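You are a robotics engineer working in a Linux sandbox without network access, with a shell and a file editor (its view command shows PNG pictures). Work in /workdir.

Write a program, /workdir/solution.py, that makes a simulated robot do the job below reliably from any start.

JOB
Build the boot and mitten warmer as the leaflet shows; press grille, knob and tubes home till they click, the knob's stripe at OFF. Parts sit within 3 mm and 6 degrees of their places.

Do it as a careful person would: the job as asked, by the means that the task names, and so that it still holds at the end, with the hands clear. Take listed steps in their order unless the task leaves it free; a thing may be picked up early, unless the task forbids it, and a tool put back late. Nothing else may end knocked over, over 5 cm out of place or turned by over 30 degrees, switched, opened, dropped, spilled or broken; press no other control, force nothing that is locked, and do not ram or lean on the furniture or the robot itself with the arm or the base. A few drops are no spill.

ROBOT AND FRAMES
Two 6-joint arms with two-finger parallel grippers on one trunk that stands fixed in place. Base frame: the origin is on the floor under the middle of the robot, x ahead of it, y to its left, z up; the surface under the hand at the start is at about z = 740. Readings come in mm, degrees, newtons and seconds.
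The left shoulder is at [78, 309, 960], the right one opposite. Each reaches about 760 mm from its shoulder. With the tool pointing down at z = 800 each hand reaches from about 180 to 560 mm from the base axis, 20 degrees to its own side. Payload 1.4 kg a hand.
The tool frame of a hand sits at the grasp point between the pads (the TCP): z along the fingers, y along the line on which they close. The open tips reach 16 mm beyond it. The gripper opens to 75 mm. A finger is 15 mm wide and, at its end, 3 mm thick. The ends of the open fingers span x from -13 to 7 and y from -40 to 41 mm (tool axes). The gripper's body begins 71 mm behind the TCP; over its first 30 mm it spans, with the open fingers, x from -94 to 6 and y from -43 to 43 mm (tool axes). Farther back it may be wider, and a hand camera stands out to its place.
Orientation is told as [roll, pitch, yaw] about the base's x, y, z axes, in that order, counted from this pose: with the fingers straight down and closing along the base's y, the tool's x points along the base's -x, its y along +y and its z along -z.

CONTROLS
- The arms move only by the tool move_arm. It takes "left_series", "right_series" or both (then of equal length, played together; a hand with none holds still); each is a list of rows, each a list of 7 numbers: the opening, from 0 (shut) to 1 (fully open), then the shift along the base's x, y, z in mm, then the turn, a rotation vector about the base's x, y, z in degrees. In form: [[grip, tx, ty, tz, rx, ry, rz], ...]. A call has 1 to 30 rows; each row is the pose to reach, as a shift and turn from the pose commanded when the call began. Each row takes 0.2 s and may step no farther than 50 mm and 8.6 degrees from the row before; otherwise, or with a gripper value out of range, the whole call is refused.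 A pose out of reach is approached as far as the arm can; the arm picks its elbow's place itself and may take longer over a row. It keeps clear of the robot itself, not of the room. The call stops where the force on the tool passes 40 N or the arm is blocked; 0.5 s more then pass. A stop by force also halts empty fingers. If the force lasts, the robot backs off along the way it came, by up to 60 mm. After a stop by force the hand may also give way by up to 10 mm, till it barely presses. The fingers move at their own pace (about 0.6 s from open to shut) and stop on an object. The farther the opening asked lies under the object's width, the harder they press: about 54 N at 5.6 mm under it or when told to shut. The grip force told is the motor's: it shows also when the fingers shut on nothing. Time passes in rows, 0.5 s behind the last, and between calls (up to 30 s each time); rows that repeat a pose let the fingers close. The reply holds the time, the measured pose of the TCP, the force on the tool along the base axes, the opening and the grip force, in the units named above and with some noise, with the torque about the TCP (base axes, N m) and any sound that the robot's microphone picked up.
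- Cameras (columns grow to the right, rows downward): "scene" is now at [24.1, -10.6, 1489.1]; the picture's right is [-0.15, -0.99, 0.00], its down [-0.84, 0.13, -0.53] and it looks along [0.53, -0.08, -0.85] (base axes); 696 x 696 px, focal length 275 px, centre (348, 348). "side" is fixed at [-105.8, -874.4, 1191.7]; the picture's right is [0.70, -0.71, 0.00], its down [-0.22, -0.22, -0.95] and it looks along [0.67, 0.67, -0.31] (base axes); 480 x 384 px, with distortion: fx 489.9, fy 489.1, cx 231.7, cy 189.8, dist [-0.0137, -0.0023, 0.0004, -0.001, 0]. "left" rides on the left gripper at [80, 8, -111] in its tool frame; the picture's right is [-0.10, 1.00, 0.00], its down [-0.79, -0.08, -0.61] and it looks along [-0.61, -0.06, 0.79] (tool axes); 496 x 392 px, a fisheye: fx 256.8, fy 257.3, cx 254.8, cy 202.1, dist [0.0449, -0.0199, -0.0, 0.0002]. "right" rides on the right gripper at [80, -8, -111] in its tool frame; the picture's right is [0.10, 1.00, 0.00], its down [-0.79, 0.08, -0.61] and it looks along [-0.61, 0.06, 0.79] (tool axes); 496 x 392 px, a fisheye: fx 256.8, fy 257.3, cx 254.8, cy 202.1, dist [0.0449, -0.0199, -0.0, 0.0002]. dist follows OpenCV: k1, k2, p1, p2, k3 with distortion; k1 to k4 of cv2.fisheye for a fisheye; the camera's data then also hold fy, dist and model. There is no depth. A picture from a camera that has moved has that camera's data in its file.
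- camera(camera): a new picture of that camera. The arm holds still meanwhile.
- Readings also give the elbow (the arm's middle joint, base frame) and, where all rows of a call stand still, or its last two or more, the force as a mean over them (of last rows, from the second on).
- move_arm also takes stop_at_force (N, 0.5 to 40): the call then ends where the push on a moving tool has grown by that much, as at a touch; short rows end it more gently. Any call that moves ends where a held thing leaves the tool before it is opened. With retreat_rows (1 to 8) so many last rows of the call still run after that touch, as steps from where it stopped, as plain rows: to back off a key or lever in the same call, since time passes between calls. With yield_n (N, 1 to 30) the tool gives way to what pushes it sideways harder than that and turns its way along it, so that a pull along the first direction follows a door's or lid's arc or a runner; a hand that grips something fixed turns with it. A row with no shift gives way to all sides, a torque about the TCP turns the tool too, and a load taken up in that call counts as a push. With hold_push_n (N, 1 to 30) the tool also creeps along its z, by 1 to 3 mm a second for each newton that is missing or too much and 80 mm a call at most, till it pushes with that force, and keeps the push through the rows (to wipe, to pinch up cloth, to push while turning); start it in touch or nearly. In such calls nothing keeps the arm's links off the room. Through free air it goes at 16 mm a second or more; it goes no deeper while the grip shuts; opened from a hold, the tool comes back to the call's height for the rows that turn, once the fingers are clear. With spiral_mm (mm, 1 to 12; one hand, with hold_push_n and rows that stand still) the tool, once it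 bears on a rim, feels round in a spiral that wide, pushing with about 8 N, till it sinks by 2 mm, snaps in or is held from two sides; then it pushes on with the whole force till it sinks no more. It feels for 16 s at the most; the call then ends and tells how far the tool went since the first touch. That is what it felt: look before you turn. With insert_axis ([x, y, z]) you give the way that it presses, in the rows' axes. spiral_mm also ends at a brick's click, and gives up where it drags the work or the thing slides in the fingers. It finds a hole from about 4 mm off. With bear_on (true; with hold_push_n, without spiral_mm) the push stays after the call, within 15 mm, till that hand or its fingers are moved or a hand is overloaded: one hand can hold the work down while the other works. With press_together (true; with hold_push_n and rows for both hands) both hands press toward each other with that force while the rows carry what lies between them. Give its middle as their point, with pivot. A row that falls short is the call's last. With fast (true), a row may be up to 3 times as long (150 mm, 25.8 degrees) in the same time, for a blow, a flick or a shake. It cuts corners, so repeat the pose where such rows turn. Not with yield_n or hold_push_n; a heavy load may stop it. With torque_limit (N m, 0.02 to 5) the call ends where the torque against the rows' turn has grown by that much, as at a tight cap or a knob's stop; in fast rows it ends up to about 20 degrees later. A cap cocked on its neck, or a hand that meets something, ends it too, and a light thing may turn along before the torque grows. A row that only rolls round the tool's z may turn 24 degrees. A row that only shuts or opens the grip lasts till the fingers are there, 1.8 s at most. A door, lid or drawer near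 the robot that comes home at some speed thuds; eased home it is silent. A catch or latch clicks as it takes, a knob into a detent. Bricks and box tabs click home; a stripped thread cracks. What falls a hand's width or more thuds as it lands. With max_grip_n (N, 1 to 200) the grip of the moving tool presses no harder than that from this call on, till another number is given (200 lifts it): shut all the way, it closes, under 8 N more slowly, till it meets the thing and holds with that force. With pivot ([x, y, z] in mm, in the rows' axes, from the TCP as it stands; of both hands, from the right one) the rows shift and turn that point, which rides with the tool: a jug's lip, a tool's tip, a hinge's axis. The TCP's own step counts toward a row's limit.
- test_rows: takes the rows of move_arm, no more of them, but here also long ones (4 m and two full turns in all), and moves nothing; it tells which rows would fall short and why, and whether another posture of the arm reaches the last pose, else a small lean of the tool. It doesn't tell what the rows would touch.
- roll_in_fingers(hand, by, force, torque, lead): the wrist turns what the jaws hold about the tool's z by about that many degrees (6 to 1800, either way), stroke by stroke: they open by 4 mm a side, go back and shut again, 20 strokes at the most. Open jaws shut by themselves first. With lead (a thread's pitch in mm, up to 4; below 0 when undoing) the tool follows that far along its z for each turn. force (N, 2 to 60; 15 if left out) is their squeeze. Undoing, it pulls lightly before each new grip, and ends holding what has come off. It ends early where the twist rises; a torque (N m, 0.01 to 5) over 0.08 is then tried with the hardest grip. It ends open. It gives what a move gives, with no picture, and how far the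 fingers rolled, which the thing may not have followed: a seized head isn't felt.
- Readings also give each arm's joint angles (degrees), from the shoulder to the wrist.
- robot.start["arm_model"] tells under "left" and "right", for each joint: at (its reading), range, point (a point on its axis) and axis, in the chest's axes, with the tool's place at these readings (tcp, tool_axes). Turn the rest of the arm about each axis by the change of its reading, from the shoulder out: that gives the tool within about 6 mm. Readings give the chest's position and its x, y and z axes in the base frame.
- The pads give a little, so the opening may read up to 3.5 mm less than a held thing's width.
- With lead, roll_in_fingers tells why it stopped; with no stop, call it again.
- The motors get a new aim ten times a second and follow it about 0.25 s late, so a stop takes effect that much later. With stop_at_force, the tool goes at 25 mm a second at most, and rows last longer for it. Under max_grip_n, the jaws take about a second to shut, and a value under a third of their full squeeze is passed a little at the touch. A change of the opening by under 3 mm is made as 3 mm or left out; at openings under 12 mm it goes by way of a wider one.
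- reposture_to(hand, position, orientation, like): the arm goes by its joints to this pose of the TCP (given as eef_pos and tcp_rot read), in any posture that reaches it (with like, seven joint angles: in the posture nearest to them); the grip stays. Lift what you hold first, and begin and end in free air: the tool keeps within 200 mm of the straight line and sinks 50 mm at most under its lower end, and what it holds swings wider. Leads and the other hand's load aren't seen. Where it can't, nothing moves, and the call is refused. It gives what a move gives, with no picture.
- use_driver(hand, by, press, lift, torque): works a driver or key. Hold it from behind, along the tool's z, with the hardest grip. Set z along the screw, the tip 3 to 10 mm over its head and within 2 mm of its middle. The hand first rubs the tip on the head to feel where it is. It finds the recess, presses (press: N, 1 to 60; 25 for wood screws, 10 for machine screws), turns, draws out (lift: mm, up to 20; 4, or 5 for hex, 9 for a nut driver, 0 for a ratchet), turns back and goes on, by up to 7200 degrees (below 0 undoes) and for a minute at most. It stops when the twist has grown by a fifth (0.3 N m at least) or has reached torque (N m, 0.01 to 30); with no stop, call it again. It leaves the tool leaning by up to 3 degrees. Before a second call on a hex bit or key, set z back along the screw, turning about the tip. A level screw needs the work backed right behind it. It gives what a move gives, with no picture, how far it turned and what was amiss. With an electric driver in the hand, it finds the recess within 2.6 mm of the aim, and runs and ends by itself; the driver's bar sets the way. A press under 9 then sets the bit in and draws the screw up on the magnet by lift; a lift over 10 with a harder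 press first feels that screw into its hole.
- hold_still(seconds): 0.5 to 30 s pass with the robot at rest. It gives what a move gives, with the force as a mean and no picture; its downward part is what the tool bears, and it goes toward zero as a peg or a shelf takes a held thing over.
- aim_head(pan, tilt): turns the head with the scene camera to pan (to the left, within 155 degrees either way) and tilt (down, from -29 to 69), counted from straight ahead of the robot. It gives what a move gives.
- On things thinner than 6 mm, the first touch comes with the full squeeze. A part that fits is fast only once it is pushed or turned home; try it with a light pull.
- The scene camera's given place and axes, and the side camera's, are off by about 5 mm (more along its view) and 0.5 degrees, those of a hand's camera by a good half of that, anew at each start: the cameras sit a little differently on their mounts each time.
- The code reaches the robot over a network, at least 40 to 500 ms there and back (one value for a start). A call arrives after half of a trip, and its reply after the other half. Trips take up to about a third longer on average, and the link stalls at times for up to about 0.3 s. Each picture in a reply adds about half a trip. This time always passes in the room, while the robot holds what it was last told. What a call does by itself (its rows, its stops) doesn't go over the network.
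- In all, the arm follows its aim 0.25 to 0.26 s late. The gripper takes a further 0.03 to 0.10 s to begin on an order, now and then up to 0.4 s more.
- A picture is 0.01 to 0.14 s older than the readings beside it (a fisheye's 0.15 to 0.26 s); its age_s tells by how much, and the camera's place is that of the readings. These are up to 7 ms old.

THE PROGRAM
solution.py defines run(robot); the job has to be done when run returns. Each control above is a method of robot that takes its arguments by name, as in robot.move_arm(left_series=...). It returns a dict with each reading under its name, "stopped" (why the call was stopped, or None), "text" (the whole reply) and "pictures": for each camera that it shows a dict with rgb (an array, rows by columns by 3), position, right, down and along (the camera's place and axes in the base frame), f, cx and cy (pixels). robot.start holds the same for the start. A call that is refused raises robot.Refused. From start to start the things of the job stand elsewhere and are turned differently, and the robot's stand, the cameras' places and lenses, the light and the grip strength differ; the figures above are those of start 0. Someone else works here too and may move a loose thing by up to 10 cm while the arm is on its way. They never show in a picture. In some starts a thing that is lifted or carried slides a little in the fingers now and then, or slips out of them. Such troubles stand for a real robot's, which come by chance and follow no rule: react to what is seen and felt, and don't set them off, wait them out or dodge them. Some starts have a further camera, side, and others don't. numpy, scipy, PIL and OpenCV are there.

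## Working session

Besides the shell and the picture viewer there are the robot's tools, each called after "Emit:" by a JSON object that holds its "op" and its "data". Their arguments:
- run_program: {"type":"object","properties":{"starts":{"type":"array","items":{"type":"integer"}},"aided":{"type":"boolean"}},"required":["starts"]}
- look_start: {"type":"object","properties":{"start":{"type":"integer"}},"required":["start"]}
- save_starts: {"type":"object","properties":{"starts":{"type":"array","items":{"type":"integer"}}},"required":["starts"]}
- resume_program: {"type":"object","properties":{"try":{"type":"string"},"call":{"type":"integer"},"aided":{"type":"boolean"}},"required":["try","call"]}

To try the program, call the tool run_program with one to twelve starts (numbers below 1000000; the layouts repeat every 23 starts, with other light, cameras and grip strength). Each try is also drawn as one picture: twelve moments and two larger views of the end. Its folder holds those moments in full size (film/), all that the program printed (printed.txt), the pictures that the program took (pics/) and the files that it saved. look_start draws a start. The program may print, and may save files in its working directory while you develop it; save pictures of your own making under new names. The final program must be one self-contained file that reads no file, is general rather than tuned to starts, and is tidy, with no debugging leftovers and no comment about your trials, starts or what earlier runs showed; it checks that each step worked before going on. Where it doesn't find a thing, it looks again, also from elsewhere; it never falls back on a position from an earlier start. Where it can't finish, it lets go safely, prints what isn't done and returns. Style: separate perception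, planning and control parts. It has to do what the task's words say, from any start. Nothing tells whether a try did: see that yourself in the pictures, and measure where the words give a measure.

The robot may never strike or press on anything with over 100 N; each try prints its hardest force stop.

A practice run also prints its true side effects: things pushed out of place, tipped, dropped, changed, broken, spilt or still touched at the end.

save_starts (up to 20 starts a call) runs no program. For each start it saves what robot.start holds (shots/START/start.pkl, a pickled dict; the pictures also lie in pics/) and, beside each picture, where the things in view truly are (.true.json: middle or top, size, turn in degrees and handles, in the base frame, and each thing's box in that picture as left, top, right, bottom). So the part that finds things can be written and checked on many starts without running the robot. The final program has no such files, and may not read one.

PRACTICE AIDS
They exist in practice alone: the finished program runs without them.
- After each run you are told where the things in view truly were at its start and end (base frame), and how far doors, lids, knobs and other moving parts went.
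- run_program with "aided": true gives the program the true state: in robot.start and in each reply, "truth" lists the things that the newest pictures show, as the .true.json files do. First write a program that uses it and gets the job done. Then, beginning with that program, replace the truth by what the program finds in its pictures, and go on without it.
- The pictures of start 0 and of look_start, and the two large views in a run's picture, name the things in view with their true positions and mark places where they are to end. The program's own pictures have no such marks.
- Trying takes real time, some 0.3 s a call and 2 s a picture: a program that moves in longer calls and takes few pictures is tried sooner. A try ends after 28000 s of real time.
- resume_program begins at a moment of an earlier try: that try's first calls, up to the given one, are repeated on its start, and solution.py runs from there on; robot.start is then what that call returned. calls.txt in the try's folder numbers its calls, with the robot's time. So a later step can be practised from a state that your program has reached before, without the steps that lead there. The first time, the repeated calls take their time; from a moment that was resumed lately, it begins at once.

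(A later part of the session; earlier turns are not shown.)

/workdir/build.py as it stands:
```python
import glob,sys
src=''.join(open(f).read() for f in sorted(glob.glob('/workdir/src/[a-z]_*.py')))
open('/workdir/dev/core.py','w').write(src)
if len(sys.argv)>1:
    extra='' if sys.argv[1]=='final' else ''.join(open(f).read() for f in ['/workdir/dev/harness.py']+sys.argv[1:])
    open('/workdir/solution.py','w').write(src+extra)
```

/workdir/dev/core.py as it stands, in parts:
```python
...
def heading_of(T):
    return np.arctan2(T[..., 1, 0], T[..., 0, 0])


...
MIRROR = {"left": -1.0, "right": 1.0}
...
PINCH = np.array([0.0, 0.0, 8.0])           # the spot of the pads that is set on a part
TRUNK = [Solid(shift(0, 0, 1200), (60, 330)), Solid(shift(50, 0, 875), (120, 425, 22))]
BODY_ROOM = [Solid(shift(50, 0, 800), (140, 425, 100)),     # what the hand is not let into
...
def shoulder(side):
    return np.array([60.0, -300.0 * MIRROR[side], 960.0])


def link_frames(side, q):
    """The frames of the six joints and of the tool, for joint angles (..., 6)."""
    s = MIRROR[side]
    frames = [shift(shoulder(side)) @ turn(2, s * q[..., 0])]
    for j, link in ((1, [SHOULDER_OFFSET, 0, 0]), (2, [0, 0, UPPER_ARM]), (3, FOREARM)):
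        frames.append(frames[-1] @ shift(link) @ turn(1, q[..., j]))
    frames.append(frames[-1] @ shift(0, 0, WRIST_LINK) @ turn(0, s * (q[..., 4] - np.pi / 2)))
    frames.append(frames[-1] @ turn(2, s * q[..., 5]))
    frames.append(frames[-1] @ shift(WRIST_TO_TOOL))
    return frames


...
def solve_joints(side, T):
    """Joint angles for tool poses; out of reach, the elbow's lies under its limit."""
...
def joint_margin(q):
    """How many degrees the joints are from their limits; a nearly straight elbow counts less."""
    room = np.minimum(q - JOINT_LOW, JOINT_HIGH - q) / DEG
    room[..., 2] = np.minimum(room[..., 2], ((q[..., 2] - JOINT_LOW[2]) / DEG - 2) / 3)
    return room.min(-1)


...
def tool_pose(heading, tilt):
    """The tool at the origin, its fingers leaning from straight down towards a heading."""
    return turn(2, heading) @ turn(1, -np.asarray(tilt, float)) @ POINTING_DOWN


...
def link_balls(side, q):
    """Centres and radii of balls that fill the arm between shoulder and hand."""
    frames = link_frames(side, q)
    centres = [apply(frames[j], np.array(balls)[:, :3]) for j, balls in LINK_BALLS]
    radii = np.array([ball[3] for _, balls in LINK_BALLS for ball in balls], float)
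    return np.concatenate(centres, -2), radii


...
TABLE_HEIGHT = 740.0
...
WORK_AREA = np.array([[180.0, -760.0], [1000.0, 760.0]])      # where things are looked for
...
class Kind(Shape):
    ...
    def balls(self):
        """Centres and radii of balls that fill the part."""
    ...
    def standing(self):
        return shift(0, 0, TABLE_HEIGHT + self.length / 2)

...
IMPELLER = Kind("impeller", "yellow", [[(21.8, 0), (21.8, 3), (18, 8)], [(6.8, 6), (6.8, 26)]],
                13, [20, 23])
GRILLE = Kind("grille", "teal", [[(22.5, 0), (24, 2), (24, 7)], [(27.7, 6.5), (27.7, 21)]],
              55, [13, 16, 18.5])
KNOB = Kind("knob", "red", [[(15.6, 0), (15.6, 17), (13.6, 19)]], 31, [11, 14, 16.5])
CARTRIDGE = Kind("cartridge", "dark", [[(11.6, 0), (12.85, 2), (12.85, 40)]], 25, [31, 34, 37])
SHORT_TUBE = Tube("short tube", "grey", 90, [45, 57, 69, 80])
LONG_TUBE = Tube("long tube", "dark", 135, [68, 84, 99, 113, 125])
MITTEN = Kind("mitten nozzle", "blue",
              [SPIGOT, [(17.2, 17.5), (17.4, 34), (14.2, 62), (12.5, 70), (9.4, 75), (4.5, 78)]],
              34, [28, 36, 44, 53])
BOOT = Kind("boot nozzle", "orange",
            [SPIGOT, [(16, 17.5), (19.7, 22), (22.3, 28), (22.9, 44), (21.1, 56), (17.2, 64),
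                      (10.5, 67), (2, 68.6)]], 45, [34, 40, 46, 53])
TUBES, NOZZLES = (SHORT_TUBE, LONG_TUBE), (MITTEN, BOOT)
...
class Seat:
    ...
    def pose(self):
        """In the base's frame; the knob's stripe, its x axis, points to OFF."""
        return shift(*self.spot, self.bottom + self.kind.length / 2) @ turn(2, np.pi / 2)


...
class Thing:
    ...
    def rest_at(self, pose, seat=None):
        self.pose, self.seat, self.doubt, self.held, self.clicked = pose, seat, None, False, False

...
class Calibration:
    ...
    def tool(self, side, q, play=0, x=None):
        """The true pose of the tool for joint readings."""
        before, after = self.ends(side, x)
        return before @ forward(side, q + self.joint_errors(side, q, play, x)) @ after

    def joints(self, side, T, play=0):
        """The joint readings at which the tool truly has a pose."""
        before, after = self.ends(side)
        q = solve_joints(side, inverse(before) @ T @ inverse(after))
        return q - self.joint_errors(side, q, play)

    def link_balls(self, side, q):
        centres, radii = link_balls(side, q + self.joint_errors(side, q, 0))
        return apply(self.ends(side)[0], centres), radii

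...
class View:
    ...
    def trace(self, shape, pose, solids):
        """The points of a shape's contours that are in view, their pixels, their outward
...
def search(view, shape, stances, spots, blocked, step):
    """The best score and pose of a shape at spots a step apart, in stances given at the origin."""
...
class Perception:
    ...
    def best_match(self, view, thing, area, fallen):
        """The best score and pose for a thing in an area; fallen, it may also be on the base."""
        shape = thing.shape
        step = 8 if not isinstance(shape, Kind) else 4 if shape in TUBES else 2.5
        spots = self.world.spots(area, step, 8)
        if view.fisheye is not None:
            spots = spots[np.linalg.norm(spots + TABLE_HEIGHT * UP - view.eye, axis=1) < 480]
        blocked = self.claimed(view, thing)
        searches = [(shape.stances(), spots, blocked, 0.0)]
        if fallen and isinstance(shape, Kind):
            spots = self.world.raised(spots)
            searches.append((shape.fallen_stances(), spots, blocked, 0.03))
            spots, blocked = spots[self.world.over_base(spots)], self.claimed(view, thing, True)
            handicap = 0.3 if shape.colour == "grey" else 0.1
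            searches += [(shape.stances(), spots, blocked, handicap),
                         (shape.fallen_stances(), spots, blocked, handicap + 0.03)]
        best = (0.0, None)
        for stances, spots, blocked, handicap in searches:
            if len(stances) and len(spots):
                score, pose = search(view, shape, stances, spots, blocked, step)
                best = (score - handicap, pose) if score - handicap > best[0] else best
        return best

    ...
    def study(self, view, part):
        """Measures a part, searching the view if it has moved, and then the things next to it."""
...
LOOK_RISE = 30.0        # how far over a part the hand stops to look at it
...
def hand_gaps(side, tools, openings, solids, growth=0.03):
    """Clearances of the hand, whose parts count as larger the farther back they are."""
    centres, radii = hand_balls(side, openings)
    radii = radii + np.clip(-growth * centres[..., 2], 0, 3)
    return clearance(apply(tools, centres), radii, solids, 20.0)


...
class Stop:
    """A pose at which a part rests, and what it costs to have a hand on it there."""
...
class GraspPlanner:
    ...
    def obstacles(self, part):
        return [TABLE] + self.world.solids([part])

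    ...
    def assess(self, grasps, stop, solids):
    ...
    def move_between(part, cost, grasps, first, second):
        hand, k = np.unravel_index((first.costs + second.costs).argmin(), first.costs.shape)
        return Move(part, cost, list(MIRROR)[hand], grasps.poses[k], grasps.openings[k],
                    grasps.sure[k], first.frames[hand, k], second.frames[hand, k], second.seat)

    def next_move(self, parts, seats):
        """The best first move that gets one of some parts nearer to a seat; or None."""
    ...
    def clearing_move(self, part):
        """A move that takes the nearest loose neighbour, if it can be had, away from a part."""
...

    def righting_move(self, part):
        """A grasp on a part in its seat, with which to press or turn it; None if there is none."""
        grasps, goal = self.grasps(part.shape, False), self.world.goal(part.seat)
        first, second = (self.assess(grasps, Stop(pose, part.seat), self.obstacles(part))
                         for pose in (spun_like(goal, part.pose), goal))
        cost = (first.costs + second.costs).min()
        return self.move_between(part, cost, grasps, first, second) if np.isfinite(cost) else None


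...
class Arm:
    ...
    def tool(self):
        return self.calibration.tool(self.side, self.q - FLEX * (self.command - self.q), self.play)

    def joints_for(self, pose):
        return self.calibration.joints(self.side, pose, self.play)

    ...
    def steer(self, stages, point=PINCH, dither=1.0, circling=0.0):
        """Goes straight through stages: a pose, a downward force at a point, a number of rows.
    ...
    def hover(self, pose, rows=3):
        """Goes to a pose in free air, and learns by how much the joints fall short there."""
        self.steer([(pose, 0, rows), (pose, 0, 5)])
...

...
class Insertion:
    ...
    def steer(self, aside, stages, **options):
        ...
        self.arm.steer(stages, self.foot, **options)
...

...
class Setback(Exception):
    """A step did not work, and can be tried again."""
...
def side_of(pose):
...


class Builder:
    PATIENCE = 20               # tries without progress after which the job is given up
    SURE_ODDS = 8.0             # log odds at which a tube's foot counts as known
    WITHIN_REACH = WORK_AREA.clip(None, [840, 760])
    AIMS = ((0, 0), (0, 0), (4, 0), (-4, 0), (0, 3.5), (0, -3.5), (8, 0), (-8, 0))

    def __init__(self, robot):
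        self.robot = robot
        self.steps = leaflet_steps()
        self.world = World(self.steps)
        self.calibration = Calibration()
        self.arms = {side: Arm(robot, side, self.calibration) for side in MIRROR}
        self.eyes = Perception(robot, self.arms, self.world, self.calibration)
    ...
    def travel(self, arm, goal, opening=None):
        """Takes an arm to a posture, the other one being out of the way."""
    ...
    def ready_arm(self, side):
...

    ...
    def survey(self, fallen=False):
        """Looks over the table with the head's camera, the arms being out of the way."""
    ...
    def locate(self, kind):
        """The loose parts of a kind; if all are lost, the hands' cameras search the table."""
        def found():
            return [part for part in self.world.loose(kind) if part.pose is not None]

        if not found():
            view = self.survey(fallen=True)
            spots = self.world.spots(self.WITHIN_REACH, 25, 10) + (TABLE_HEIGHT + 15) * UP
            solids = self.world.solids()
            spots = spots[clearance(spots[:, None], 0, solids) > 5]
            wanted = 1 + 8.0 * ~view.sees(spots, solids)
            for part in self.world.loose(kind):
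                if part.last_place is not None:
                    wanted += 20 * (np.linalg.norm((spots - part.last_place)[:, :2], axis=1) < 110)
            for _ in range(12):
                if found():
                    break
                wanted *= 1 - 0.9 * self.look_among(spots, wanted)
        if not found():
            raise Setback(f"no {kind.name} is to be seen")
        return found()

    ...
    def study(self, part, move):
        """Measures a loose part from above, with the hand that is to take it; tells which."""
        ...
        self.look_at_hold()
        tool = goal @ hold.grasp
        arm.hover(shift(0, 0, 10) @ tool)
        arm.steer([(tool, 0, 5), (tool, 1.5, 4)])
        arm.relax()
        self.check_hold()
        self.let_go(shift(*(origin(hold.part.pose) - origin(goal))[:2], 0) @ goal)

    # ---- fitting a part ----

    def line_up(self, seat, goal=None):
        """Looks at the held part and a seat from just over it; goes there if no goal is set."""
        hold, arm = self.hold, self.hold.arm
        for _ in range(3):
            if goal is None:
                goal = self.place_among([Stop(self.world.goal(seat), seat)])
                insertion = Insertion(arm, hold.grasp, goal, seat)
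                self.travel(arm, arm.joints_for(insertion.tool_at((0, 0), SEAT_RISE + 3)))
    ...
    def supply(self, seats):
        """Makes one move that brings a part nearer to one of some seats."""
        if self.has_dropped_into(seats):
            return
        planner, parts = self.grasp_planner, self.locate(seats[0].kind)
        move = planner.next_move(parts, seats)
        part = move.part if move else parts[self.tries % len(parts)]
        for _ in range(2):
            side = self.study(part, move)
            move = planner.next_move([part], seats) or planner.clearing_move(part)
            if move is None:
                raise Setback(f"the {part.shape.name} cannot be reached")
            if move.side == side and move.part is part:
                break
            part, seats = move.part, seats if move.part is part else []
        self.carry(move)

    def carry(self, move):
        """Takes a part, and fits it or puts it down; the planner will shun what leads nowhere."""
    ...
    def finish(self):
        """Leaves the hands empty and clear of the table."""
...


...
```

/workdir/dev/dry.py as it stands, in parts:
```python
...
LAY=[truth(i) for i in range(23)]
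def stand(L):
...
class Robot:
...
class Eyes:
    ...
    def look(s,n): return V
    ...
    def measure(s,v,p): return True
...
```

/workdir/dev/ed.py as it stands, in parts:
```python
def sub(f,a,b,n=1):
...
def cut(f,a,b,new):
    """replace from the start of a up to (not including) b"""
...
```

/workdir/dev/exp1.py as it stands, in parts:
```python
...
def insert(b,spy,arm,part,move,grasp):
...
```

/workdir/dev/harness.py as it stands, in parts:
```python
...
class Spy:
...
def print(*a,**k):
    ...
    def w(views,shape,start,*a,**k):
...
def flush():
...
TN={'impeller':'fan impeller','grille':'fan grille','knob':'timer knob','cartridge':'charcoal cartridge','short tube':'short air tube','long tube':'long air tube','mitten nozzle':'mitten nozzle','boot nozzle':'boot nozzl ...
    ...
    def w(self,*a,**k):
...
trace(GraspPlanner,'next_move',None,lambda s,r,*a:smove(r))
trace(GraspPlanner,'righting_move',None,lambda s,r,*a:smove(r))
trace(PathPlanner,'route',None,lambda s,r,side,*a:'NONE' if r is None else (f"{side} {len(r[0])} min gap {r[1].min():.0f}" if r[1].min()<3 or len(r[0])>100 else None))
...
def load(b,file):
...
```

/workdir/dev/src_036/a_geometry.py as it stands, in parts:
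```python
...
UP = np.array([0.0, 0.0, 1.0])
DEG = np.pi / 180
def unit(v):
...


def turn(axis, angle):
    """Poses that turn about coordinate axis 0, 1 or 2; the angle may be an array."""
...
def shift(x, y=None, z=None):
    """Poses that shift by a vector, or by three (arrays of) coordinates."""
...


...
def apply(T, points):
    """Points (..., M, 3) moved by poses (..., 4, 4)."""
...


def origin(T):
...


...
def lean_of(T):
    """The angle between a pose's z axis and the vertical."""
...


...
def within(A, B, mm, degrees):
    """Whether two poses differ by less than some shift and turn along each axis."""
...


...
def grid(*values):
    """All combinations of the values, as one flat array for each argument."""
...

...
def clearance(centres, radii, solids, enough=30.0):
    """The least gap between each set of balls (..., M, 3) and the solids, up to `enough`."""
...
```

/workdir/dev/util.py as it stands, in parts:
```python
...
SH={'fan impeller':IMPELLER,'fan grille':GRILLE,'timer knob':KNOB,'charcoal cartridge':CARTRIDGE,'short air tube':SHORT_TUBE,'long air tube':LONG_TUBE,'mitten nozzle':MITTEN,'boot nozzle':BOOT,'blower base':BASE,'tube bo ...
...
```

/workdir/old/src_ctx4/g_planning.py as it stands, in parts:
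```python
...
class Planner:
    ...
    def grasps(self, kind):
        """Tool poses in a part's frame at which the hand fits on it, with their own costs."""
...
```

```bash
cd /workdir && grep -n "class Fingers" -A45 src/e_vision.py; cat dev/pic.py; ls runs/036_start201 runs/036_start201/film
```

```text
135:class Fingers:
136-    """The fingers at some opening, as the camera on their hand sees them."""
137-
138-    BACK_EDGE = np.array([(-13, 0.0, 8), (-45, 1.75, -30)])         # y counts out from the pad
139-    OUTER_EDGE = np.array([(5.6, 3.3, 13), (5.9, 7.5, -11.7), (6.3, 19.7, -42)])
140-    CORNERS = [(6, 0.3, 15.5), (-7, 0, 15.5), (-13, 0, 8), (-50, 2, -36), (-94, 4, -58),
141-               (6, 4, -68), (6, 2.5, 15.5), (6, 22, -47), (6, 23, -68), (-94, 23, -68)]
142-
143-    def __init__(self, opening):
144-        self.opening = opening
145-
146-    def placed(self, points, sign):
147-        return (np.array(points, float) + [0, self.opening / 2, 0]) * [1, sign, 1]
148-
149-    def contours(self, pose, eye):
150-        points, directions = [], []
151-        for sign, (edge, sense) in itertools.product((-1, 1), ((self.BACK_EDGE, 1),
152-                                                               (self.OUTER_EDGE, -1))):
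153-            line = apply(pose, self.placed(edge, sign))
154-            for a, b in zip(line, line[1:]):
155-                points.append(np.linspace(a, b, 22)[1:-1])
156-                directions.append(np.tile(sense * sign * unit(b - a), (20, 1)))
157-        return np.concatenate(points), np.concatenate(directions)
158-
159-    def hide(self, view, tool):
160-        hulls = [self.placed(self.CORNERS, -1), self.placed(self.CORNERS, 1),
161-                 np.stack(grid([-94, 6], [-45, 45], [-78, -64]), -1),
162-                 np.stack(grid([-75, -8], [-36, 36], [-190, -78]), -1)]
163-        for hull in hulls:
164-            view.cover(view.hidden, apply(tool, filled(hull)))
165-
166-
167-def find_edges(view, pixels, normals, reach, inside):
168-    """The offsets along their normals of edges near some pixels, and which of them are clear.
169-
170-    `inside` names the colour within the outline, or is the step in colour that leads into it.
171-    """
172-    steps = np.arange(-reach - 1.5, reach + 1.6, 0.5)
173-    probes = pixels[:, None] + steps[:, None] * normals[:, None]
174-    colours = view.sample(view.rgb, probes)
175-    slopes = colours[:, :-2] - colours[:, 2:]
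176-    steps, probes = steps[1:-1], probes[:, 1:-1]
177-    appeal = np.exp(-0.5 * (steps / reach) ** 2)
178-    if isinstance(inside, str):
179-        slopes = np.linalg.norm(slopes, axis=-1)
180-        inner, outer = (view.sample(view.likeness(inside), probes + way * normals[:, None])
import sys;sys.path.insert(0,'/workdir/dev')
from util import *
# usage: pic.py cols scale run:n,n ...
ims=[];sc=float(sys.argv[2])
for a in sys.argv[3:]:
    r,ns=a.split(':');C=calls(r)
    for n in map(int,ns.split(',')):
        name,kw,rep=C[n];im=rep['pictures'][kw['camera']]['rgb'][:,:,::-1]
        im=(255*(im/255.)**.8).astype(np.uint8)
        if kw['camera']!='scene': im=im[::-1,::-1]
        im=cv2.resize(im,None,fx=sc,fy=sc,interpolation=cv2.INTER_CUBIC);cv2.putText(im,f'{r} {n}',(3,14),0,.5,(0,255,255));ims.append(im)
tile(ims,int(sys.argv[1]),'/workdir/view/a.png')
runs/036_start201:
calls.txt
film
film.png
pics
printed.txt
solution.py

runs/036_start201/film:
00_0s.png
01_41s.png
02_73s.png
03_110s.png
04_140s.png
05_207s.png
06_260s.png
07_367s.png
08_454s.png
09_630s.png
10_740s.png
11_850s.png
```

```bash
cd /workdir/dev && cat > /tmp/l.py <<'E'
import sys;sys.path.insert(0,'/workdir/dev')
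from dry import *
for s in (IMPELLER,GRILLE,KNOB,CARTRIDGE,MITTEN,BOOT,SHORT_TUBE,LONG_TUBE):
    rs=[];d=[]
    for i,L in enumerate(LAY):
        for t in L:
            if SH.get(t['name']) is s:
                p=np.array(t['centre']);r=min(np.hypot(p[0]-60,p[1]-y) for y in (300,-300));rs.append((round(r),i));d.append((p-stand(L))[:2])
    d=np.array(d);print(s.name,len(rs),sorted(rs)[::-1][:7],'rel',d.mean(0).round(),d.min(0).round(),d.max(0).round())
for i,L in enumerate(LAY):
    rr=[(min(np.hypot(t['centre'][0]-60,t['centre'][1]-y) for y in (300,-300)),t['name']) for t in L if isinstance(SH.get(t['name']),Kind)]
    b=[t for t in L if t['name']=='blower base'][0]['centre']
    print(i,stand(L)[:2],'max',round(max(rr)[0]),max(rr)[1],'min',round(min(rr)[0]),'base',np.round(b[:2]), len(rr))
E
python /tmp/l.py
```

```text
impeller 23 [(585, 8), (579, 20), (576, 7), (447, 4), (428, 19), (413, 12), (405, 2)] rel [-111.  168.] [-221. -117.] [129. 520.]
grille 23 [(417, 15), (389, 11), (388, 16), (373, 17), (370, 14), (368, 19), (368, 12)] rel [-147.  342.] [-219.  203.] [-39. 457.]
knob 23 [(665, 16), (635, 14), (547, 21), (498, 5), (477, 11), (466, 22), (466, 9)] rel [ -86. -345.] [-189. -526.] [171. -77.]
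cartridge 46 [(666, 9), (636, 20), (636, 5), (627, 7), (607, 18), (603, 10), (582, 15)] rel [ -95. -214.] [-222. -494.] [159.  87.]
mitten nozzle 46 [(685, 14), (604, 8), (600, 12), (576, 21), (573, 1), (547, 18), (539, 7)] rel [ -81. -279.] [-224. -537.] [177.  77.]
boot nozzle 46 [(737, 9), (682, 20), (650, 11), (616, 0), (615, 20), (611, 2), (609, 7)] rel [ -40. -312.] [-193. -527.] [194. -65.]
short tube 46 [(683, 16), (638, 12), (626, 20), (587, 19), (580, 17), (579, 15), (576, 0)] rel [ -0. 259.] [-143.  107.] [176. 374.]
long tube 46 [(714, 16), (656, 14), (652, 21), (651, 19), (645, 11), (643, 12), (631, 17)] rel [ 32. 413.] [-165.  286.] [221. 591.]
0 [550. -50.] max 616 boot nozzle min 303 base [537. -79.] 13
1 [450.  50.] max 573 mitten nozzle min 221 base [430.  30.] 13
2 [500.  50.] max 611 boot nozzle min 295 base [504. -13.] 13
3 [450.  50.] max 624 long air tube min 241 base [480.  46.] 13
4 [500.   0.] max 509 short air tube min 235 base [462.   6.] 13
5 [550.   0.] max 636 charcoal cartridge min 348 base [541. -23.] 13
6 [ 500. -100.] max 570 boot nozzle min 234 base [419. -81.] 13
7 [500. 100.] max 627 charcoal cartridge min 289 base [363.  36.] 13
8 [500. 100.] max 604 mitten nozzle min 254 base [452.  88.] 13
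9 [600. -50.] max 737 boot nozzle min 340 base [547. -76.] 13
10 [500.   0.] max 603 charcoal cartridge min 272 base [492.  24.] 13
11 [600.   0.] max 650 boot nozzle min 350 base [664.  -9.] 13
12 [550. -50.] max 643 long air tube min 301 base [574. -66.] 13
13 [ 450. -100.] max 552 short air tube min 292 base [460. -50.] 13
14 [600.  50.] max 685 mitten nozzle min 370 base [571.  48.] 13
15 [550.  50.] max 582 charcoal cartridge min 281 base [486.  43.] 13
16 [550. -50.] max 714 long air tube min 303 base [565. -71.] 13
17 [550. 100.] max 631 long air tube min 334 base [557. 111.] 13
18 [550.  50.] max 607 charcoal cartridge min 310 base [486.  93.] 13
19 [500. -50.] max 651 long air tube min 268 base [456. -41.] 13
20 [550. 100.] max 682 boot nozzle min 331 base [510. 100.] 13
21 [550.  50.] max 652 long air tube min 311 base [468.  27.] 13
22 [450.  50.] max 521 long air tube min 238 base [442.  68.] 13
```

```bash
cd /workdir/dev && cp -r ../src src_037 && cat > /tmp/e.py <<'E'
import sys;sys.path.insert(0,'/workdir/dev')
from ed import *
sub('g','''    def righting_move(self, part):''','''    def rolling_stroke(self, side, tube):
        """The tool poses between which a finger, laid flat on a far tube, rolls it nearer.

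        The tube goes half as far as the finger.  None if it is not far, or if there is no room.
        """
        outwards, axis = (origin(tube.pose) - shoulder(side)) * [1, 1, 0], tube.pose[:3, 2]
        away = outwards - (outwards @ axis) * axis
        if np.linalg.norm(outwards) < 660 or np.linalg.norm(away) < 400 or abs(axis[2]) > 0.1:
            return None
        overlap, dip, skew, roll = grid(np.arange(14, 45, 5), np.arange(0, 31, 6),
                                        np.arange(-40, 41, 10), [-90, 90])
        starts = (shift(origin(tube.pose)) @ turn(2, np.arctan2(away[1], away[0]) + skew * DEG)
                  @ turn(1, dip * DEG) @ shift(overlap, 0, tube.shape.radius + 3)
                  @ tool_pose(0, FINGER_LEVEL) @ turn(2, roll * DEG) @ shift(0, 0, -16))
        gains = (overlap - 6) * np.cos(skew * DEG)
        nearer = shift(-gains[:, None] * unit(away * [1, 1, 0]))
        tools = np.array([shift(0, 0, LOOK_RISE) @ starts, starts, nearer @ nearer @ starts])
        q, solids = self.calibration.joints(side, tools), self.obstacles(tube)
        centres, radii = tube.shape.balls()
        gaps = np.min([*hand_gaps(side, tools, 0, solids),
                       *clearance(*self.calibration.link_balls(side, q), solids),
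                       clearance(apply(nearer @ tube.pose, centres), radii, solids[1:])], 0)
        margins = joint_margin(q).min(0)
        merits = gains - 0.3 * dip - 60 / gaps.clip(1) - 15 / margins.clip(0.1)
        merits[(gaps < 5) | (margins < 1)] = -np.inf
        return tools[1:, merits.argmax()] if np.isfinite(merits).any() else None

    def righting_move(self, part):''')
sub('b','''TRUNK = [''','''FINGER_LEVEL = 80 * DEG                     # the lean at which a finger's outer face is level
TRUNK = [''')
sub('i','''    # ---- fitting a part ----
''','''    def roll_nearer(self, arm, tube):
        """Rolls a tube in from the end of the arm's reach; tells whether there was a way to."""
        stroke = self.grasp_planner.rolling_stroke(arm.side, tube)
        if stroke is None:
            return False
        believed, above = tube.pose, shift(0, 0, LOOK_RISE) @ stroke[0]
        self.travel(arm, arm.joints_for(above), 0)
        arm.hover(above, 1)
        seen = self.eyes.measure(self.eyes.look(arm.side), tube)
        if seen is False or not within(believed, tube.pose, 12, 9):
            raise Setback(f"the {tube.shape.name} is not as expected")
        start, end = shift(origin(tube.pose) - origin(believed)) @ stroke
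        arm.steer([(start, 0, 7), (start, 2, 4), (end, 2, 14), (end, 2, 3)])
        arm.steer([(arm.tool(), 0, 4), (shift(0, 0, LOOK_RISE) @ arm.tool(), 0, 4)], dither=0)
        tube.rest_at(shift((origin(end) - origin(start)) / 2) @ tube.pose)
        return True

    # ---- fitting a part ----
''')
sub('i','''            move = planner.next_move([part], seats) or planner.clearing_move(part)
''','''            move = planner.next_move([part], seats)
            awkward = move is None or move.cost > 2 * planner.HIGH_COST
            if awkward and part.shape in TUBES and self.roll_nearer(self.arms[side], part):
                return
            move = move or planner.clearing_move(part)
''')
sub('f','''        spots = self.world.spots(area, step, 8)
''','''        spots = self.world.spots(area, step, 8)
        if isinstance(shape, Kind):
            spots = spots[within_reach(spots)]
''')
sub('b','''def link_frames(side, q):''','''def within_reach(spots):
    """Which of some spots on the table a hand may possibly get at."""
    return np.any([np.linalg.norm((spots - shoulder(side))[:, :2], axis=1) < 810
                   for side in MIRROR], 0)


def link_frames(side, q):''')
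sub('i','''    WITHIN_REACH = WORK_AREA.clip(None, [840, 760])
''','')
sub('i','''            spots = self.world.spots(self.WITHIN_REACH, 25, 10) + (TABLE_HEIGHT + 15) * UP
            solids = self.world.solids()
            spots = spots[clearance(spots[:, None], 0, solids) > 5]
''','''            spots = self.world.spots(WORK_AREA, 25, 10) + (TABLE_HEIGHT + 15) * UP
            solids = self.world.solids()
            spots = spots[within_reach(spots) & (clearance(spots[:, None], 0, solids) > 5)]
''')
E
python /tmp/e.py && cd .. && python build.py && cd dev && sed -n 159,185p ../src/a_geometry.py && cat > mc2.py <<'E'
from dry import *
import pickle
b=Builder(Robot());w=b.world;pl=b.grasp_planner
tube={s.name:[p for p in w.parts if p.shape is s][0] for s in TUBES}
for name,P,Tb,c0,c1 in pickle.load(open('/tmp/mc1.pkl','rb'))+pickle.load(open('/tmp/mc2.pkl','rb')):
    if c1<15.5: continue
    for p in tube.values(): p.pose=None
    p=tube[name];p.pose=P;w.fixtures[2].pose=Tb;out=''
    for k in range(5):
        v=origin(p.pose)[:2]-[60,300];c=pl.assess(pl.grasps(p.shape,True),Stop(p.pose),pl.obstacles(p)).costs.min()
        out+=f" r{np.linalg.norm(v):.0f} c{c:.0f}"
        if c<14: break
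        t=time.process_time();s=pl.rolling_stroke('left',p)
        if s is None: out+=' NONE';break
        out+=f" [lean {180-lean_of(s[0])/DEG:.0f} m {joint_margin(solve_joints('left',s[0])):.0f}]"
        p.pose=shift((origin(s[1])-origin(s[0]))/2)@p.pose
    print(name[0],out,f"{time.process_time()-t:.1f}s")
E
python mc2.py
```

```text
    def distance(self, points):
        local = np.abs((points - origin(self.pose)) @ self.pose[:3, :3])
        if len(self.half) == 2:
            local = np.stack([np.hypot(local[..., 0], local[..., 1]), local[..., 2]], -1)
        beyond = local - self.half
        return np.linalg.norm(np.maximum(beyond, 0), axis=-1) + np.minimum(beyond.max(-1), 0)

    def hides(self, eye, points, margin):
        """Which points the solid, grown by a margin, hides from an eye."""
        start = (eye - origin(self.pose)) @ self.pose[:3, :3]
        way = (points - eye) @ self.pose[:3, :3] + 1e-9
        half = np.array(self.half) + margin
        flat = slice(0, 3) if len(half) == 3 else slice(2, 3)
        limit = half if len(half) == 3 else half[1]
        middle, span = -start[flat] / way[:, flat], limit / np.abs(way[:, flat])
        enters, leaves = (middle - span).max(1), (middle + span).min(1)
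        if len(half) == 2:
            square = (way[:, :2] ** 2).sum(1)
            middle = -(way[:, :2] @ start[:2]) / square
            depth = middle ** 2 - (start[:2] @ start[:2] - half[0] ** 2) / square
            span = np.sign(depth) * np.sqrt(np.abs(depth))
            enters, leaves = np.maximum(enters, middle - span), np.minimum(leaves, middle + span)
        return np.maximum(enters, 0) < np.minimum(leaves, 1)

    def corners(self):
        """Points whose hull is the solid."""
        if len(self.half) == 2:
s  r701 c21 [lean 74 m 8] r664 c10 0.1s
l  r746 cinf [lean 74 m 4] r739 cinf [lean 74 m 3] r721 cinf [lean 74 m 2] r685 c21 [lean 68 m 8] r647 c11 0.1s
l  r731 c18 NONE 0.0s
s  r715 cinf [lean 74 m 4] r678 c15 [lean 68 m 11] r642 c9 0.1s
s  r693 c21 [lean 74 m 8] r656 c10 0.1s
l  r687 c17 [lean 68 m 10] r650 c10 0.1s
l  r680 c18 [lean 68 m 9] r642 c10 0.1s
s  r689 c17 [lean 74 m 8] r653 c10 0.1s
l  r732 cinf [lean 74 m 4] r711 c19 [lean 74 m 5] r677 c10 0.1s
l  r718 cinf [lean 74 m 3] r680 c16 [lean 68 m 11] r643 c10 0.1s
s  r675 c16 [lean 62 m 3] r639 c10 0.1s
l  r736 c21 [lean 74 m 2] r717 c12 0.1s
l  r751 cinf [lean 74 m 2] r744 cinf [lean 74 m 3] r733 c23 [lean 74 m 3] r712 c14 [lean 74 m 5] r678 c10 0.1s
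l  r710 cinf [lean 74 m 4] r674 c12 0.1s
l  r739 cinf [lean 74 m 3] r721 cinf [lean 74 m 2] r684 c17 [lean 62 m 7] r648 c10 0.1s
s  r686 c16 [lean 74 m 6] r652 c9 0.1s
l  r717 cinf [lean 74 m 4] r680 c14 0.1s
l  r718 cinf [lean 74 m 3] r681 c16 [lean 68 m 11] r644 c10 0.1s
l  r708 cinf [lean 74 m 6] r671 c16 [lean 62 m 10] r633 c10 0.1s
l  r743 cinf [lean 74 m 3] r731 cinf [lean 74 m 2] r704 c19 [lean 74 m 7] r668 c10 0.1s
l  r695 cinf [lean 74 m 7] r658 c11 0.1s
l  r696 c24 [lean 68 m 7] r659 c10 0.1s
l  r762 c21 NONE 0.0s
l  r732 cinf [lean 74 m 4] r710 cinf [lean 74 m 5] r672 c16 [lean 62 m 7] r635 c10 0.1s
```

```bash
cd /workdir && cat > dev/roll.py <<'E'
# rolling experiment: push the most crosswise far tube outwards, then fetch it back
import re as _re
SR=np.random.default_rng(int(_re.search(r'start(\d+)',os.getcwd())[1]))
def rad(t): return np.linalg.norm((origin(t.pose)-shoulder('left'))[:2])
def cross(t): return np.degrees(np.arccos(abs(unit((origin(t.pose)-shoulder('left'))*[1,1,0])@t.pose[:3,2])))
def out_stroke(pl,tube,gain):
    side='left';outwards,axis=(origin(tube.pose)-shoulder(side))*[1,1,0],tube.pose[:3,2];away=unit((outwards-(outwards@axis)*axis)*[1,1,0])
    dip,skew,roll=grid(np.arange(0,43,6),np.arange(-40,41,10),[-90,90])
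    starts=shift(origin(tube.pose))@turn(2,np.arctan2(away[1],away[0])+skew*DEG)@turn(1,dip*DEG)@shift(7,0,tube.shape.radius+3)@tool_pose(0,FINGER_LEVEL)@turn(2,roll*DEG)@shift(0,0,-16)
    tools=np.array([shift(0,0,30)@starts,starts,shift(2*gain*away)@starts]);q,solids=pl.calibration.joints(side,tools),pl.obstacles(tube)
    gaps=np.min([*hand_gaps(side,tools,0,solids),*clearance(*pl.calibration.link_balls(side,q),solids)],0);m=joint_margin(q).min(0)
    merits=-.3*dip-60/gaps.clip(1)-15/m.clip(.1)-.05*abs(skew);merits[(gaps<5)|(m<1)]=-np.inf
    return tools[1:,merits.argmax()] if np.isfinite(merits).any() else None
def sstroke(s): return 'None' if s is None else f"from {origin(s[0])} by {(origin(s[1])-origin(s[0]))} lean {180-lean_of(s[0])/DEG:.0f}"
trace(GraspPlanner,'rolling_stroke',None,lambda s,r,*a:sstroke(r))
def run(robot):
    global SPY,B
    SPY=Spy(robot);SPY.picn=0;b=B=Builder(SPY);b.survey();w=b.world;pl=b.grasp_planner;arm=b.ready_arm('left')
    tubes=[p for p in w.parts if p.shape in TUBES and p.pose is not None and origin(p.pose)[2]<759 and cross(p)>50]
    t=max(tubes,key=rad);t.foot_odds=99;aim=SR.uniform(715,742)
    def see():
        t.foot_odds=99;b.study(t,None);tr=min((x for x in SPY.seen if x['name']==TN[t.shape.name]),key=lambda x:np.linalg.norm(origin(t.pose)-x['centre']))
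        print(f"{t.shape.name} r {rad(t):.0f} cross {cross(t):.0f} true r {np.hypot(tr['centre'][0]-60,tr['centre'][1]-300):.0f} yaw {tr.get('yaw')}")
    try:
        see();real=pl.rolling_stroke
        for _ in range(8):
            if rad(t)>aim-6: break
            pl.rolling_stroke=lambda side,tube:out_stroke(pl,tube,min(30,aim-rad(t),(752-rad(t))/2))
            if not b.roll_nearer(arm,t): print('no out stroke');break
            see()
        del pl.rolling_stroke;print('BACK')
        for _ in range(6):
            if not b.roll_nearer(arm,t): break
            print(f'expected r {rad(t):.0f}');see()
    except Exception: print(traceback.format_exc())
    flush();b.finish()
E
python build.py dev/roll.py
```

```text
(no output)
```

Emit:
{"op": "run_program", "data": {"starts": [16,12,21], "aided": true}}

```text
start 16: the program ran to its end; ended at 80 s after 39 calls; force stops 0; side effects: none; picture: runs/038_start16/film.png
truly, at the start (base frame, mm): blower base middle [565.0, -71.0, 773.0], turned 1.0 degrees; fan impeller middle [377.0, 75.0, 753.0], turned 103.0 degrees; charcoal cartridge middle [366.0, -75.0, 760.0], turned -96.0 degrees; charcoal cartridge middle [358.0, -353.0, 760.0], turned 130.0 degrees; boot nozzle middle [435.0, -433.0, 774.0], turned -151.0 degrees; mitten nozzle middle [569.0, -189.0, 779.0], turned -61.0 degrees; mitten nozzle middle [501.0, -212.0, 779.0], turned 30.0 degrees; boot nozzle middle [430.0, -257.0, 774.0], turned -119.0 degrees; long air tube middle [771.0, 236.0, 756.0], turned -58.0 degrees; short air tube middle [548.0, 219.0, 763.0], turned 147.0 degrees; short air tube middle [698.0, 57.0, 756.0], turned 147.0 degrees; long air tube middle [544.0, 269.0, 762.0], turned -104.0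 degrees; fan grille middle [443.0, 364.0, 750.0], turned 98.0 degrees; timer knob middle [721.0, -369.0, 749.0], turned 64.0 degrees; nozzle rack middle [550.0, -370.0, 749.0], turned -90.0 degrees
truly, at the end (base frame, mm): blower base middle [565.0, -71.0, 773.0], turned 1.0 degrees; fan impeller middle [377.0, 75.0, 753.0], turned 103.0 degrees; charcoal cartridge middle [366.0, -75.0, 760.0], turned -96.0 degrees; charcoal cartridge middle [358.0, -353.0, 760.0], turned 130.0 degrees; boot nozzle middle [435.0, -433.0, 774.0], turned -151.0 degrees; mitten nozzle middle [569.0, -189.0, 779.0], turned -61.0 degrees; mitten nozzle middle [501.0, -212.0, 779.0], turned 30.0 degrees; boot nozzle middle [430.0, -257.0, 774.0], turned -119.0 degrees; long air tube middle [771.0, 236.0, 756.0], turned -58.0 degrees; short air tube middle [548.0, 219.0, 763.0], turned 147.0 degrees; short air tube middle [668.0, 75.0, 756.0], turned -33.0 degrees; long air tube middle [544.0, 269.0, 762.0], turned -104.0 degrees; fan grille middle [443.0, 364.0, 750.0], turned 98.0 degrees; timer knob middle [721.0, -369.0, 749.0], turned 64.0 degrees
[27 48s] short tube r 686 cross 78 true r 683 yaw 147.0
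[27 48s] no out stroke
[27 48s] BACK
[34 69s] expected r 654
[38 74s] short tube r 650 cross 77 true r 648 yaw -33.0

start 12: the program ran to its end; ended at 199 s after 85 calls; force stops 0; side effects: none; picture: runs/038_start12/film.png
truly, at the start (base frame, mm): blower base middle [574.0, -66.0, 773.0], turned -47.0 degrees; fan impeller middle [453.0, 174.0, 753.0], turned -171.0 degrees; charcoal cartridge middle [365.0, 35.0, 760.0], turned -74.0 degrees; charcoal cartridge middle [353.0, -459.0, 760.0], turned -45.0 degrees; boot nozzle middle [357.0, -347.0, 774.0], turned 122.0 degrees; mitten nozzle middle [596.0, -570.0, 779.0], turned 8.0 degrees; mitten nozzle middle [430.0, -309.0, 779.0], turned -44.0 degrees; boot nozzle middle [437.0, -398.0, 774.0], turned 63.0 degrees; long air tube middle [658.0, 535.0, 756.0], turned 66.0 degrees; short air tube middle [693.0, 219.0, 756.0], turned 157.0 degrees; short air tube middle [520.0, 218.0, 756.0], turned 2.0 degrees; long air tube middle [685.0, 306.0, 762.0], turned -111.0 degrees; fan grille middle [426.0, 262.0, 750.0], turned 108.0 degrees; timer knob middle [361.0, -554.0, 749.0], turned -68.0 degrees; nozzle rack middle [550.0, -370.0, 749.0], turned -90.0 degrees; tube board middle [592.0, 270.0, 753.0], turned -101.0 degrees
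truly, at the end (base frame, mm): blower base middle [574.0, -66.0, 773.0], turned -47.0 degrees; fan impeller middle [453.0, 174.0, 753.0], turned -171.0 degrees; charcoal cartridge middle [365.0, 35.0, 760.0], turned -74.0 degrees; charcoal cartridge middle [353.0, -459.0, 760.0], turned -45.0 degrees; boot nozzle middle [357.0, -347.0, 774.0], turned 122.0 degrees; mitten nozzle middle [596.0, -570.0, 779.0], turned 8.0 degrees; mitten nozzle middle [430.0, -309.0, 779.0], turned -44.0 degrees; boot nozzle middle [437.0, -398.0, 774.0], turned 63.0 degrees; long air tube middle [658.0, 535.0, 756.0], turned 66.0 degrees; short air tube middle [716.0, 200.0, 756.0], turned -24.0 degrees; short air tube middle [520.0, 218.0, 756.0], turned 2.0 degrees; long air tube middle [685.0, 306.0, 762.0], turned -111.0 degrees; fan grille middle [426.0, 262.0, 750.0], turned 108.0 degrees; timer knob middle [361.0, -554.0, 749.0], turned -68.0 degrees
[22 49s] short tube r 630 cross 74 true r 638 yaw 157.0
[32 71s] short tube r 649 cross 77 true r 657 yaw -21.0
[42 93s] short tube r 671 cross 75 true r 678 yaw 157.0
[52 115s] short tube r 701 cross 76 true r 707 yaw 157.0
[63 142s] short tube r 720 cross 75 true r 727 yaw -24.0
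[63 142s] BACK
[69 160s] expected r 691
[73 166s] short tube r 692 cross 76 true r 699 yaw 156.0
[80 188s] expected r 656
[84 193s] short tube r 656 cross 75 true r 664 yaw -24.0

start 21: the program ran to its end; ended at 97 s after 43 calls; force stops 0; side effects: none; picture: runs/038_start21/film.png
truly, at the start (base frame, mm): blower base middle [468.0, 27.0, 773.0], turned -89.0 degrees; fan impeller middle [366.0, 245.0, 753.0], turned 126.0 degrees; charcoal cartridge middle [408.0, -286.0, 760.0], turned 120.0 degrees; charcoal cartridge middle [368.0, -208.0, 760.0], turned 153.0 degrees; boot nozzle middle [511.0, -431.0, 774.0], turned 22.0 degrees; mitten nozzle middle [458.0, -214.0, 779.0], turned 103.0 degrees; mitten nozzle middle [633.0, -355.0, 779.0], turned 157.0 degrees; boot nozzle middle [411.0, -456.0, 774.0], turned -68.0 degrees; long air tube middle [385.0, 457.0, 756.0], turned -180.0 degrees; short air tube middle [498.0, 268.0, 762.0], turned 48.0 degrees; short air tube middle [627.0, 210.0, 762.0], turned -132.0 degrees; long air tube middle [709.0, 363.0, 756.0], turned -17.0 degrees; fan grille middle [366.0, 358.0, 750.0], turned 93.0 degrees; timer knob middle [578.0, -476.0, 749.0], turned 158.0 degrees; nozzle rack middle [550.0, -270.0, 749.0], turned -90.0 degrees; tube board middle [569.0, 341.0, 753.0], turned -93.0 degrees
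truly, at the end (base frame, mm): blower base middle [468.0, 27.0, 773.0], turned -89.0 degrees; fan impeller middle [366.0, 245.0, 753.0], turned 126.0 degrees; charcoal cartridge middle [408.0, -286.0, 760.0], turned 120.0 degrees; charcoal cartridge middle [368.0, -208.0, 760.0], turned 153.0 degrees; boot nozzle middle [511.0, -431.0, 774.0], turned 22.0 degrees; mitten nozzle middle [458.0, -214.0, 779.0], turned 103.0 degrees; mitten nozzle middle [633.0, -355.0, 779.0], turned 157.0 degrees; boot nozzle middle [411.0, -456.0, 774.0], turned -68.0 degrees; long air tube middle [385.0, 457.0, 756.0], turned -180.0 degrees; short air tube middle [498.0, 268.0, 762.0], turned 48.0 degrees; short air tube middle [627.0, 210.0, 762.0], turned -132.0 degrees; long air tube middle [707.0, 361.0, 756.0], turned -16.0 degrees; fan grille middle [366.0, 358.0, 750.0], turned 93.0 degrees; timer knob middle [578.0, -476.0, 749.0], turned 158.0 degrees
[21 43s] long tube r 647 cross 67 true r 652 yaw -17.0
[32 69s] long tube r 674 cross 69 true r 678 yaw -17.0
[32 69s] no out stroke
[32 69s] BACK
[38 86s] expected r 644
[42 91s] long tube r 647 cross 68 true r 650 yaw -16.0
```

```bash
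cd /workdir/dev && cat > /tmp/e.py <<'E'
import sys;sys.path.insert(0,'/workdir/dev')
from ed import *
cut('g','    def rolling_stroke(','    def righting_move(','''    def drawing_stroke(self, side, part):
        """A stroke with which a finger, laid flat on a far part, draws it nearer; or None.

        It is told as the tool's first and last pose, and the part's last.  A squat part slides
        along with the finger; a tube rolls under it, and goes half as far.
        """
        kind, axis = part.shape, part.pose[:3, 2]
        rolls = kind in TUBES and abs(axis[2]) < 0.1
        slides = kind.length < 2 * kind.radius and axis[2] > 0.9
        outwards = (origin(part.pose) - shoulder(side)) * [1, 1, 0]
        away = (outwards - (outwards @ axis) * axis) * [1, 1, 0]
        if np.linalg.norm(outwards) < 660 or np.linalg.norm(away) < 400 or not (rolls or slides):
            return None
        length, dip, skew, roll = grid(np.arange(14, 45, 5), np.arange(0, 31, 6),
                                       np.arange(-40, 41, 10), [-90, 90])
        tips = shift(length, 0, kind.radius + 3) if rolls else shift(2, 0, kind.length / 2 + 3)
        starts = (shift(origin(part.pose)) @ turn(2, np.arctan2(away[1], away[0]) + skew * DEG)
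                  @ turn(1, dip * DEG) @ tips @ tool_pose(0, FINGER_LEVEL) @ turn(2, roll * DEG)
                  @ shift(0, 0, -16))
        gains = (length - 6) * np.cos(skew * DEG)
        ways = -gains[:, None] * unit(away)
        ends, arrivals = shift(ways * (1 + rolls)) @ starts, shift(ways) @ part.pose
        tools = np.array([shift(0, 0, LOOK_RISE) @ starts, starts, ends])
        q, solids = self.calibration.joints(side, tools), self.obstacles(part)
        centres, radii = kind.balls()
        gaps = np.min([*hand_gaps(side, tools, 0, solids),
                       *clearance(*self.calibration.link_balls(side, q), solids),
                       clearance(apply(arrivals, centres), radii, self.world.solids([part]))], 0)
        margins = joint_margin(q).min(0)
        merits = gains - 0.3 * dip - 60 / gaps.clip(1) - 15 / margins.clip(1)
        k = np.flatnonzero((gaps > 5) & (margins > 1))
        return np.array([starts, ends, arrivals])[:, k[merits[k].argmax()]] if len(k) else None

''')
cut('i','    def roll_nearer(','    # ---- fitting a part','''    def draw_nearer(self, arm, part):
        """Draws a part in from the end of the arm's reach; tells whether there was a way to."""
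        stroke = self.grasp_planner.drawing_stroke(arm.side, part)
        if stroke is None:
            return False
        believed, above = part.pose, shift(0, 0, LOOK_RISE) @ stroke[0]
        self.travel(arm, arm.joints_for(above), 0)
        arm.hover(above, 1)
        seen = self.eyes.measure(self.eyes.look(arm.side), part)
        if seen is False or not within(believed, part.pose, 12, 9):
            raise Setback(f"the {part.shape.name} is not as expected")
        start, end, arrival = shift(origin(part.pose) - origin(believed)) @ stroke
        arm.steer([(start, 0, 7), (start, 2, 4), (end, 2, 14), (end, 2, 3)])
        arm.steer([(arm.tool(), 0, 4), (shift(0, 0, LOOK_RISE) @ arm.tool(), 0, 4)], dither=0)
        part.rest_at(arrival)
        return True

''')
sub('i','if awkward and part.shape in TUBES and self.roll_nearer(self.arms[side], part):','if awkward and self.draw_nearer(self.arms[side], part):')
sub('/workdir/dev/harness.py',"trace(GraspPlanner,'righting_move'","""def sstroke(s): return 'None' if s is None else f"from {origin(s[0])} by {(origin(s[1])-origin(s[0]))} lean {180-lean_of(s[0])/DEG:.0f}"
trace(GraspPlanner,'drawing_stroke',None,lambda s,r,*a:sstroke(r))
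trace(GraspPlanner,'righting_move'""")
E
python /tmp/e.py && cd .. && cat > dev/drag.py <<'E'
# dragging experiment: put a squat part as far off as can be, push it on, then fetch it back
import re as _re
NR=int(_re.search(r'start(\d+)',os.getcwd())[1]);SR=np.random.default_rng(NR)
def run(robot):
    global SPY,B
    SPY=Spy(robot);SPY.picn=0;b=B=Builder(SPY);b.survey();w=b.world;pl=b.grasp_planner
    t=[p for p in w.parts if p.shape is (KNOB if NR!=20 else IMPELLER)][0];side=side_of(t.pose);arm=b.ready_arm(side);sh=shoulder(side)
    def rad(): return np.linalg.norm((origin(t.pose)-sh)[:2])
    def see():
        b.study(t,None);tr=min((x for x in SPY.seen if x['name']==TN[t.shape.name]),key=lambda x:np.linalg.norm(origin(t.pose)-x['centre']))
        print(f"{t.shape.name} r {rad():.0f} true r {np.hypot(tr['centre'][0]-60,tr['centre'][1]-sh[1]):.0f} yaw {tr.get('yaw')} tilt {tr['tilt']}")
    try:
        see()
        if rad()<662:
            g=pl.grasps(t.shape,False);sol=pl.obstacles(t);first=pl.assess(g,Stop(t.pose),sol);c,r=t.shape.balls();best=None
            for a in np.arange(-12,25,4)*DEG*(1 if side=='left' else -1):
                for spin in (0,):
                    T=shift(sh[0]+685*np.cos(a),sh[1]+685*np.sin(a),0)@t.shape.standing()@turn(2,heading_of(t.pose))
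                    if clearance(apply(T,c),r,w.solids([t]),99.)<70: continue
                    s2=pl.assess(g,Stop(T),sol);cost=(first.costs+s2.costs).min()
                    if best is None or cost<best[0]: best=cost,s2
            b.carry(pl.move_between(t,best[0],g,first,best[1]));see()
        real=pl.drawing_stroke
        def outward(side,part):
            keep=part.pose;u=unit((origin(keep)-sh)*[1,1,0])
            for d in (38,28,18):
                part.pose=shift(d*u)@keep;s=real(side,part);part.pose=keep
                if s is not None and rad()+d<748: return np.array([shift(-(d+5)*u)@s[0],shift(-5*u)@s[0],shift(d*u)@keep])
        pl.drawing_stroke=outward
        for _ in range(3):
            if rad()>725 or not b.draw_nearer(arm,t): break
            see()
        del pl.drawing_stroke;print('BACK')
        for _ in range(5):
            if not b.draw_nearer(arm,t): break
            print(f'expected r {rad():.0f}');see()
    except Exception: print(traceback.format_exc())
    flush();b.finish()
E
python build.py dev/drag.py
```

```text
(no output)
```

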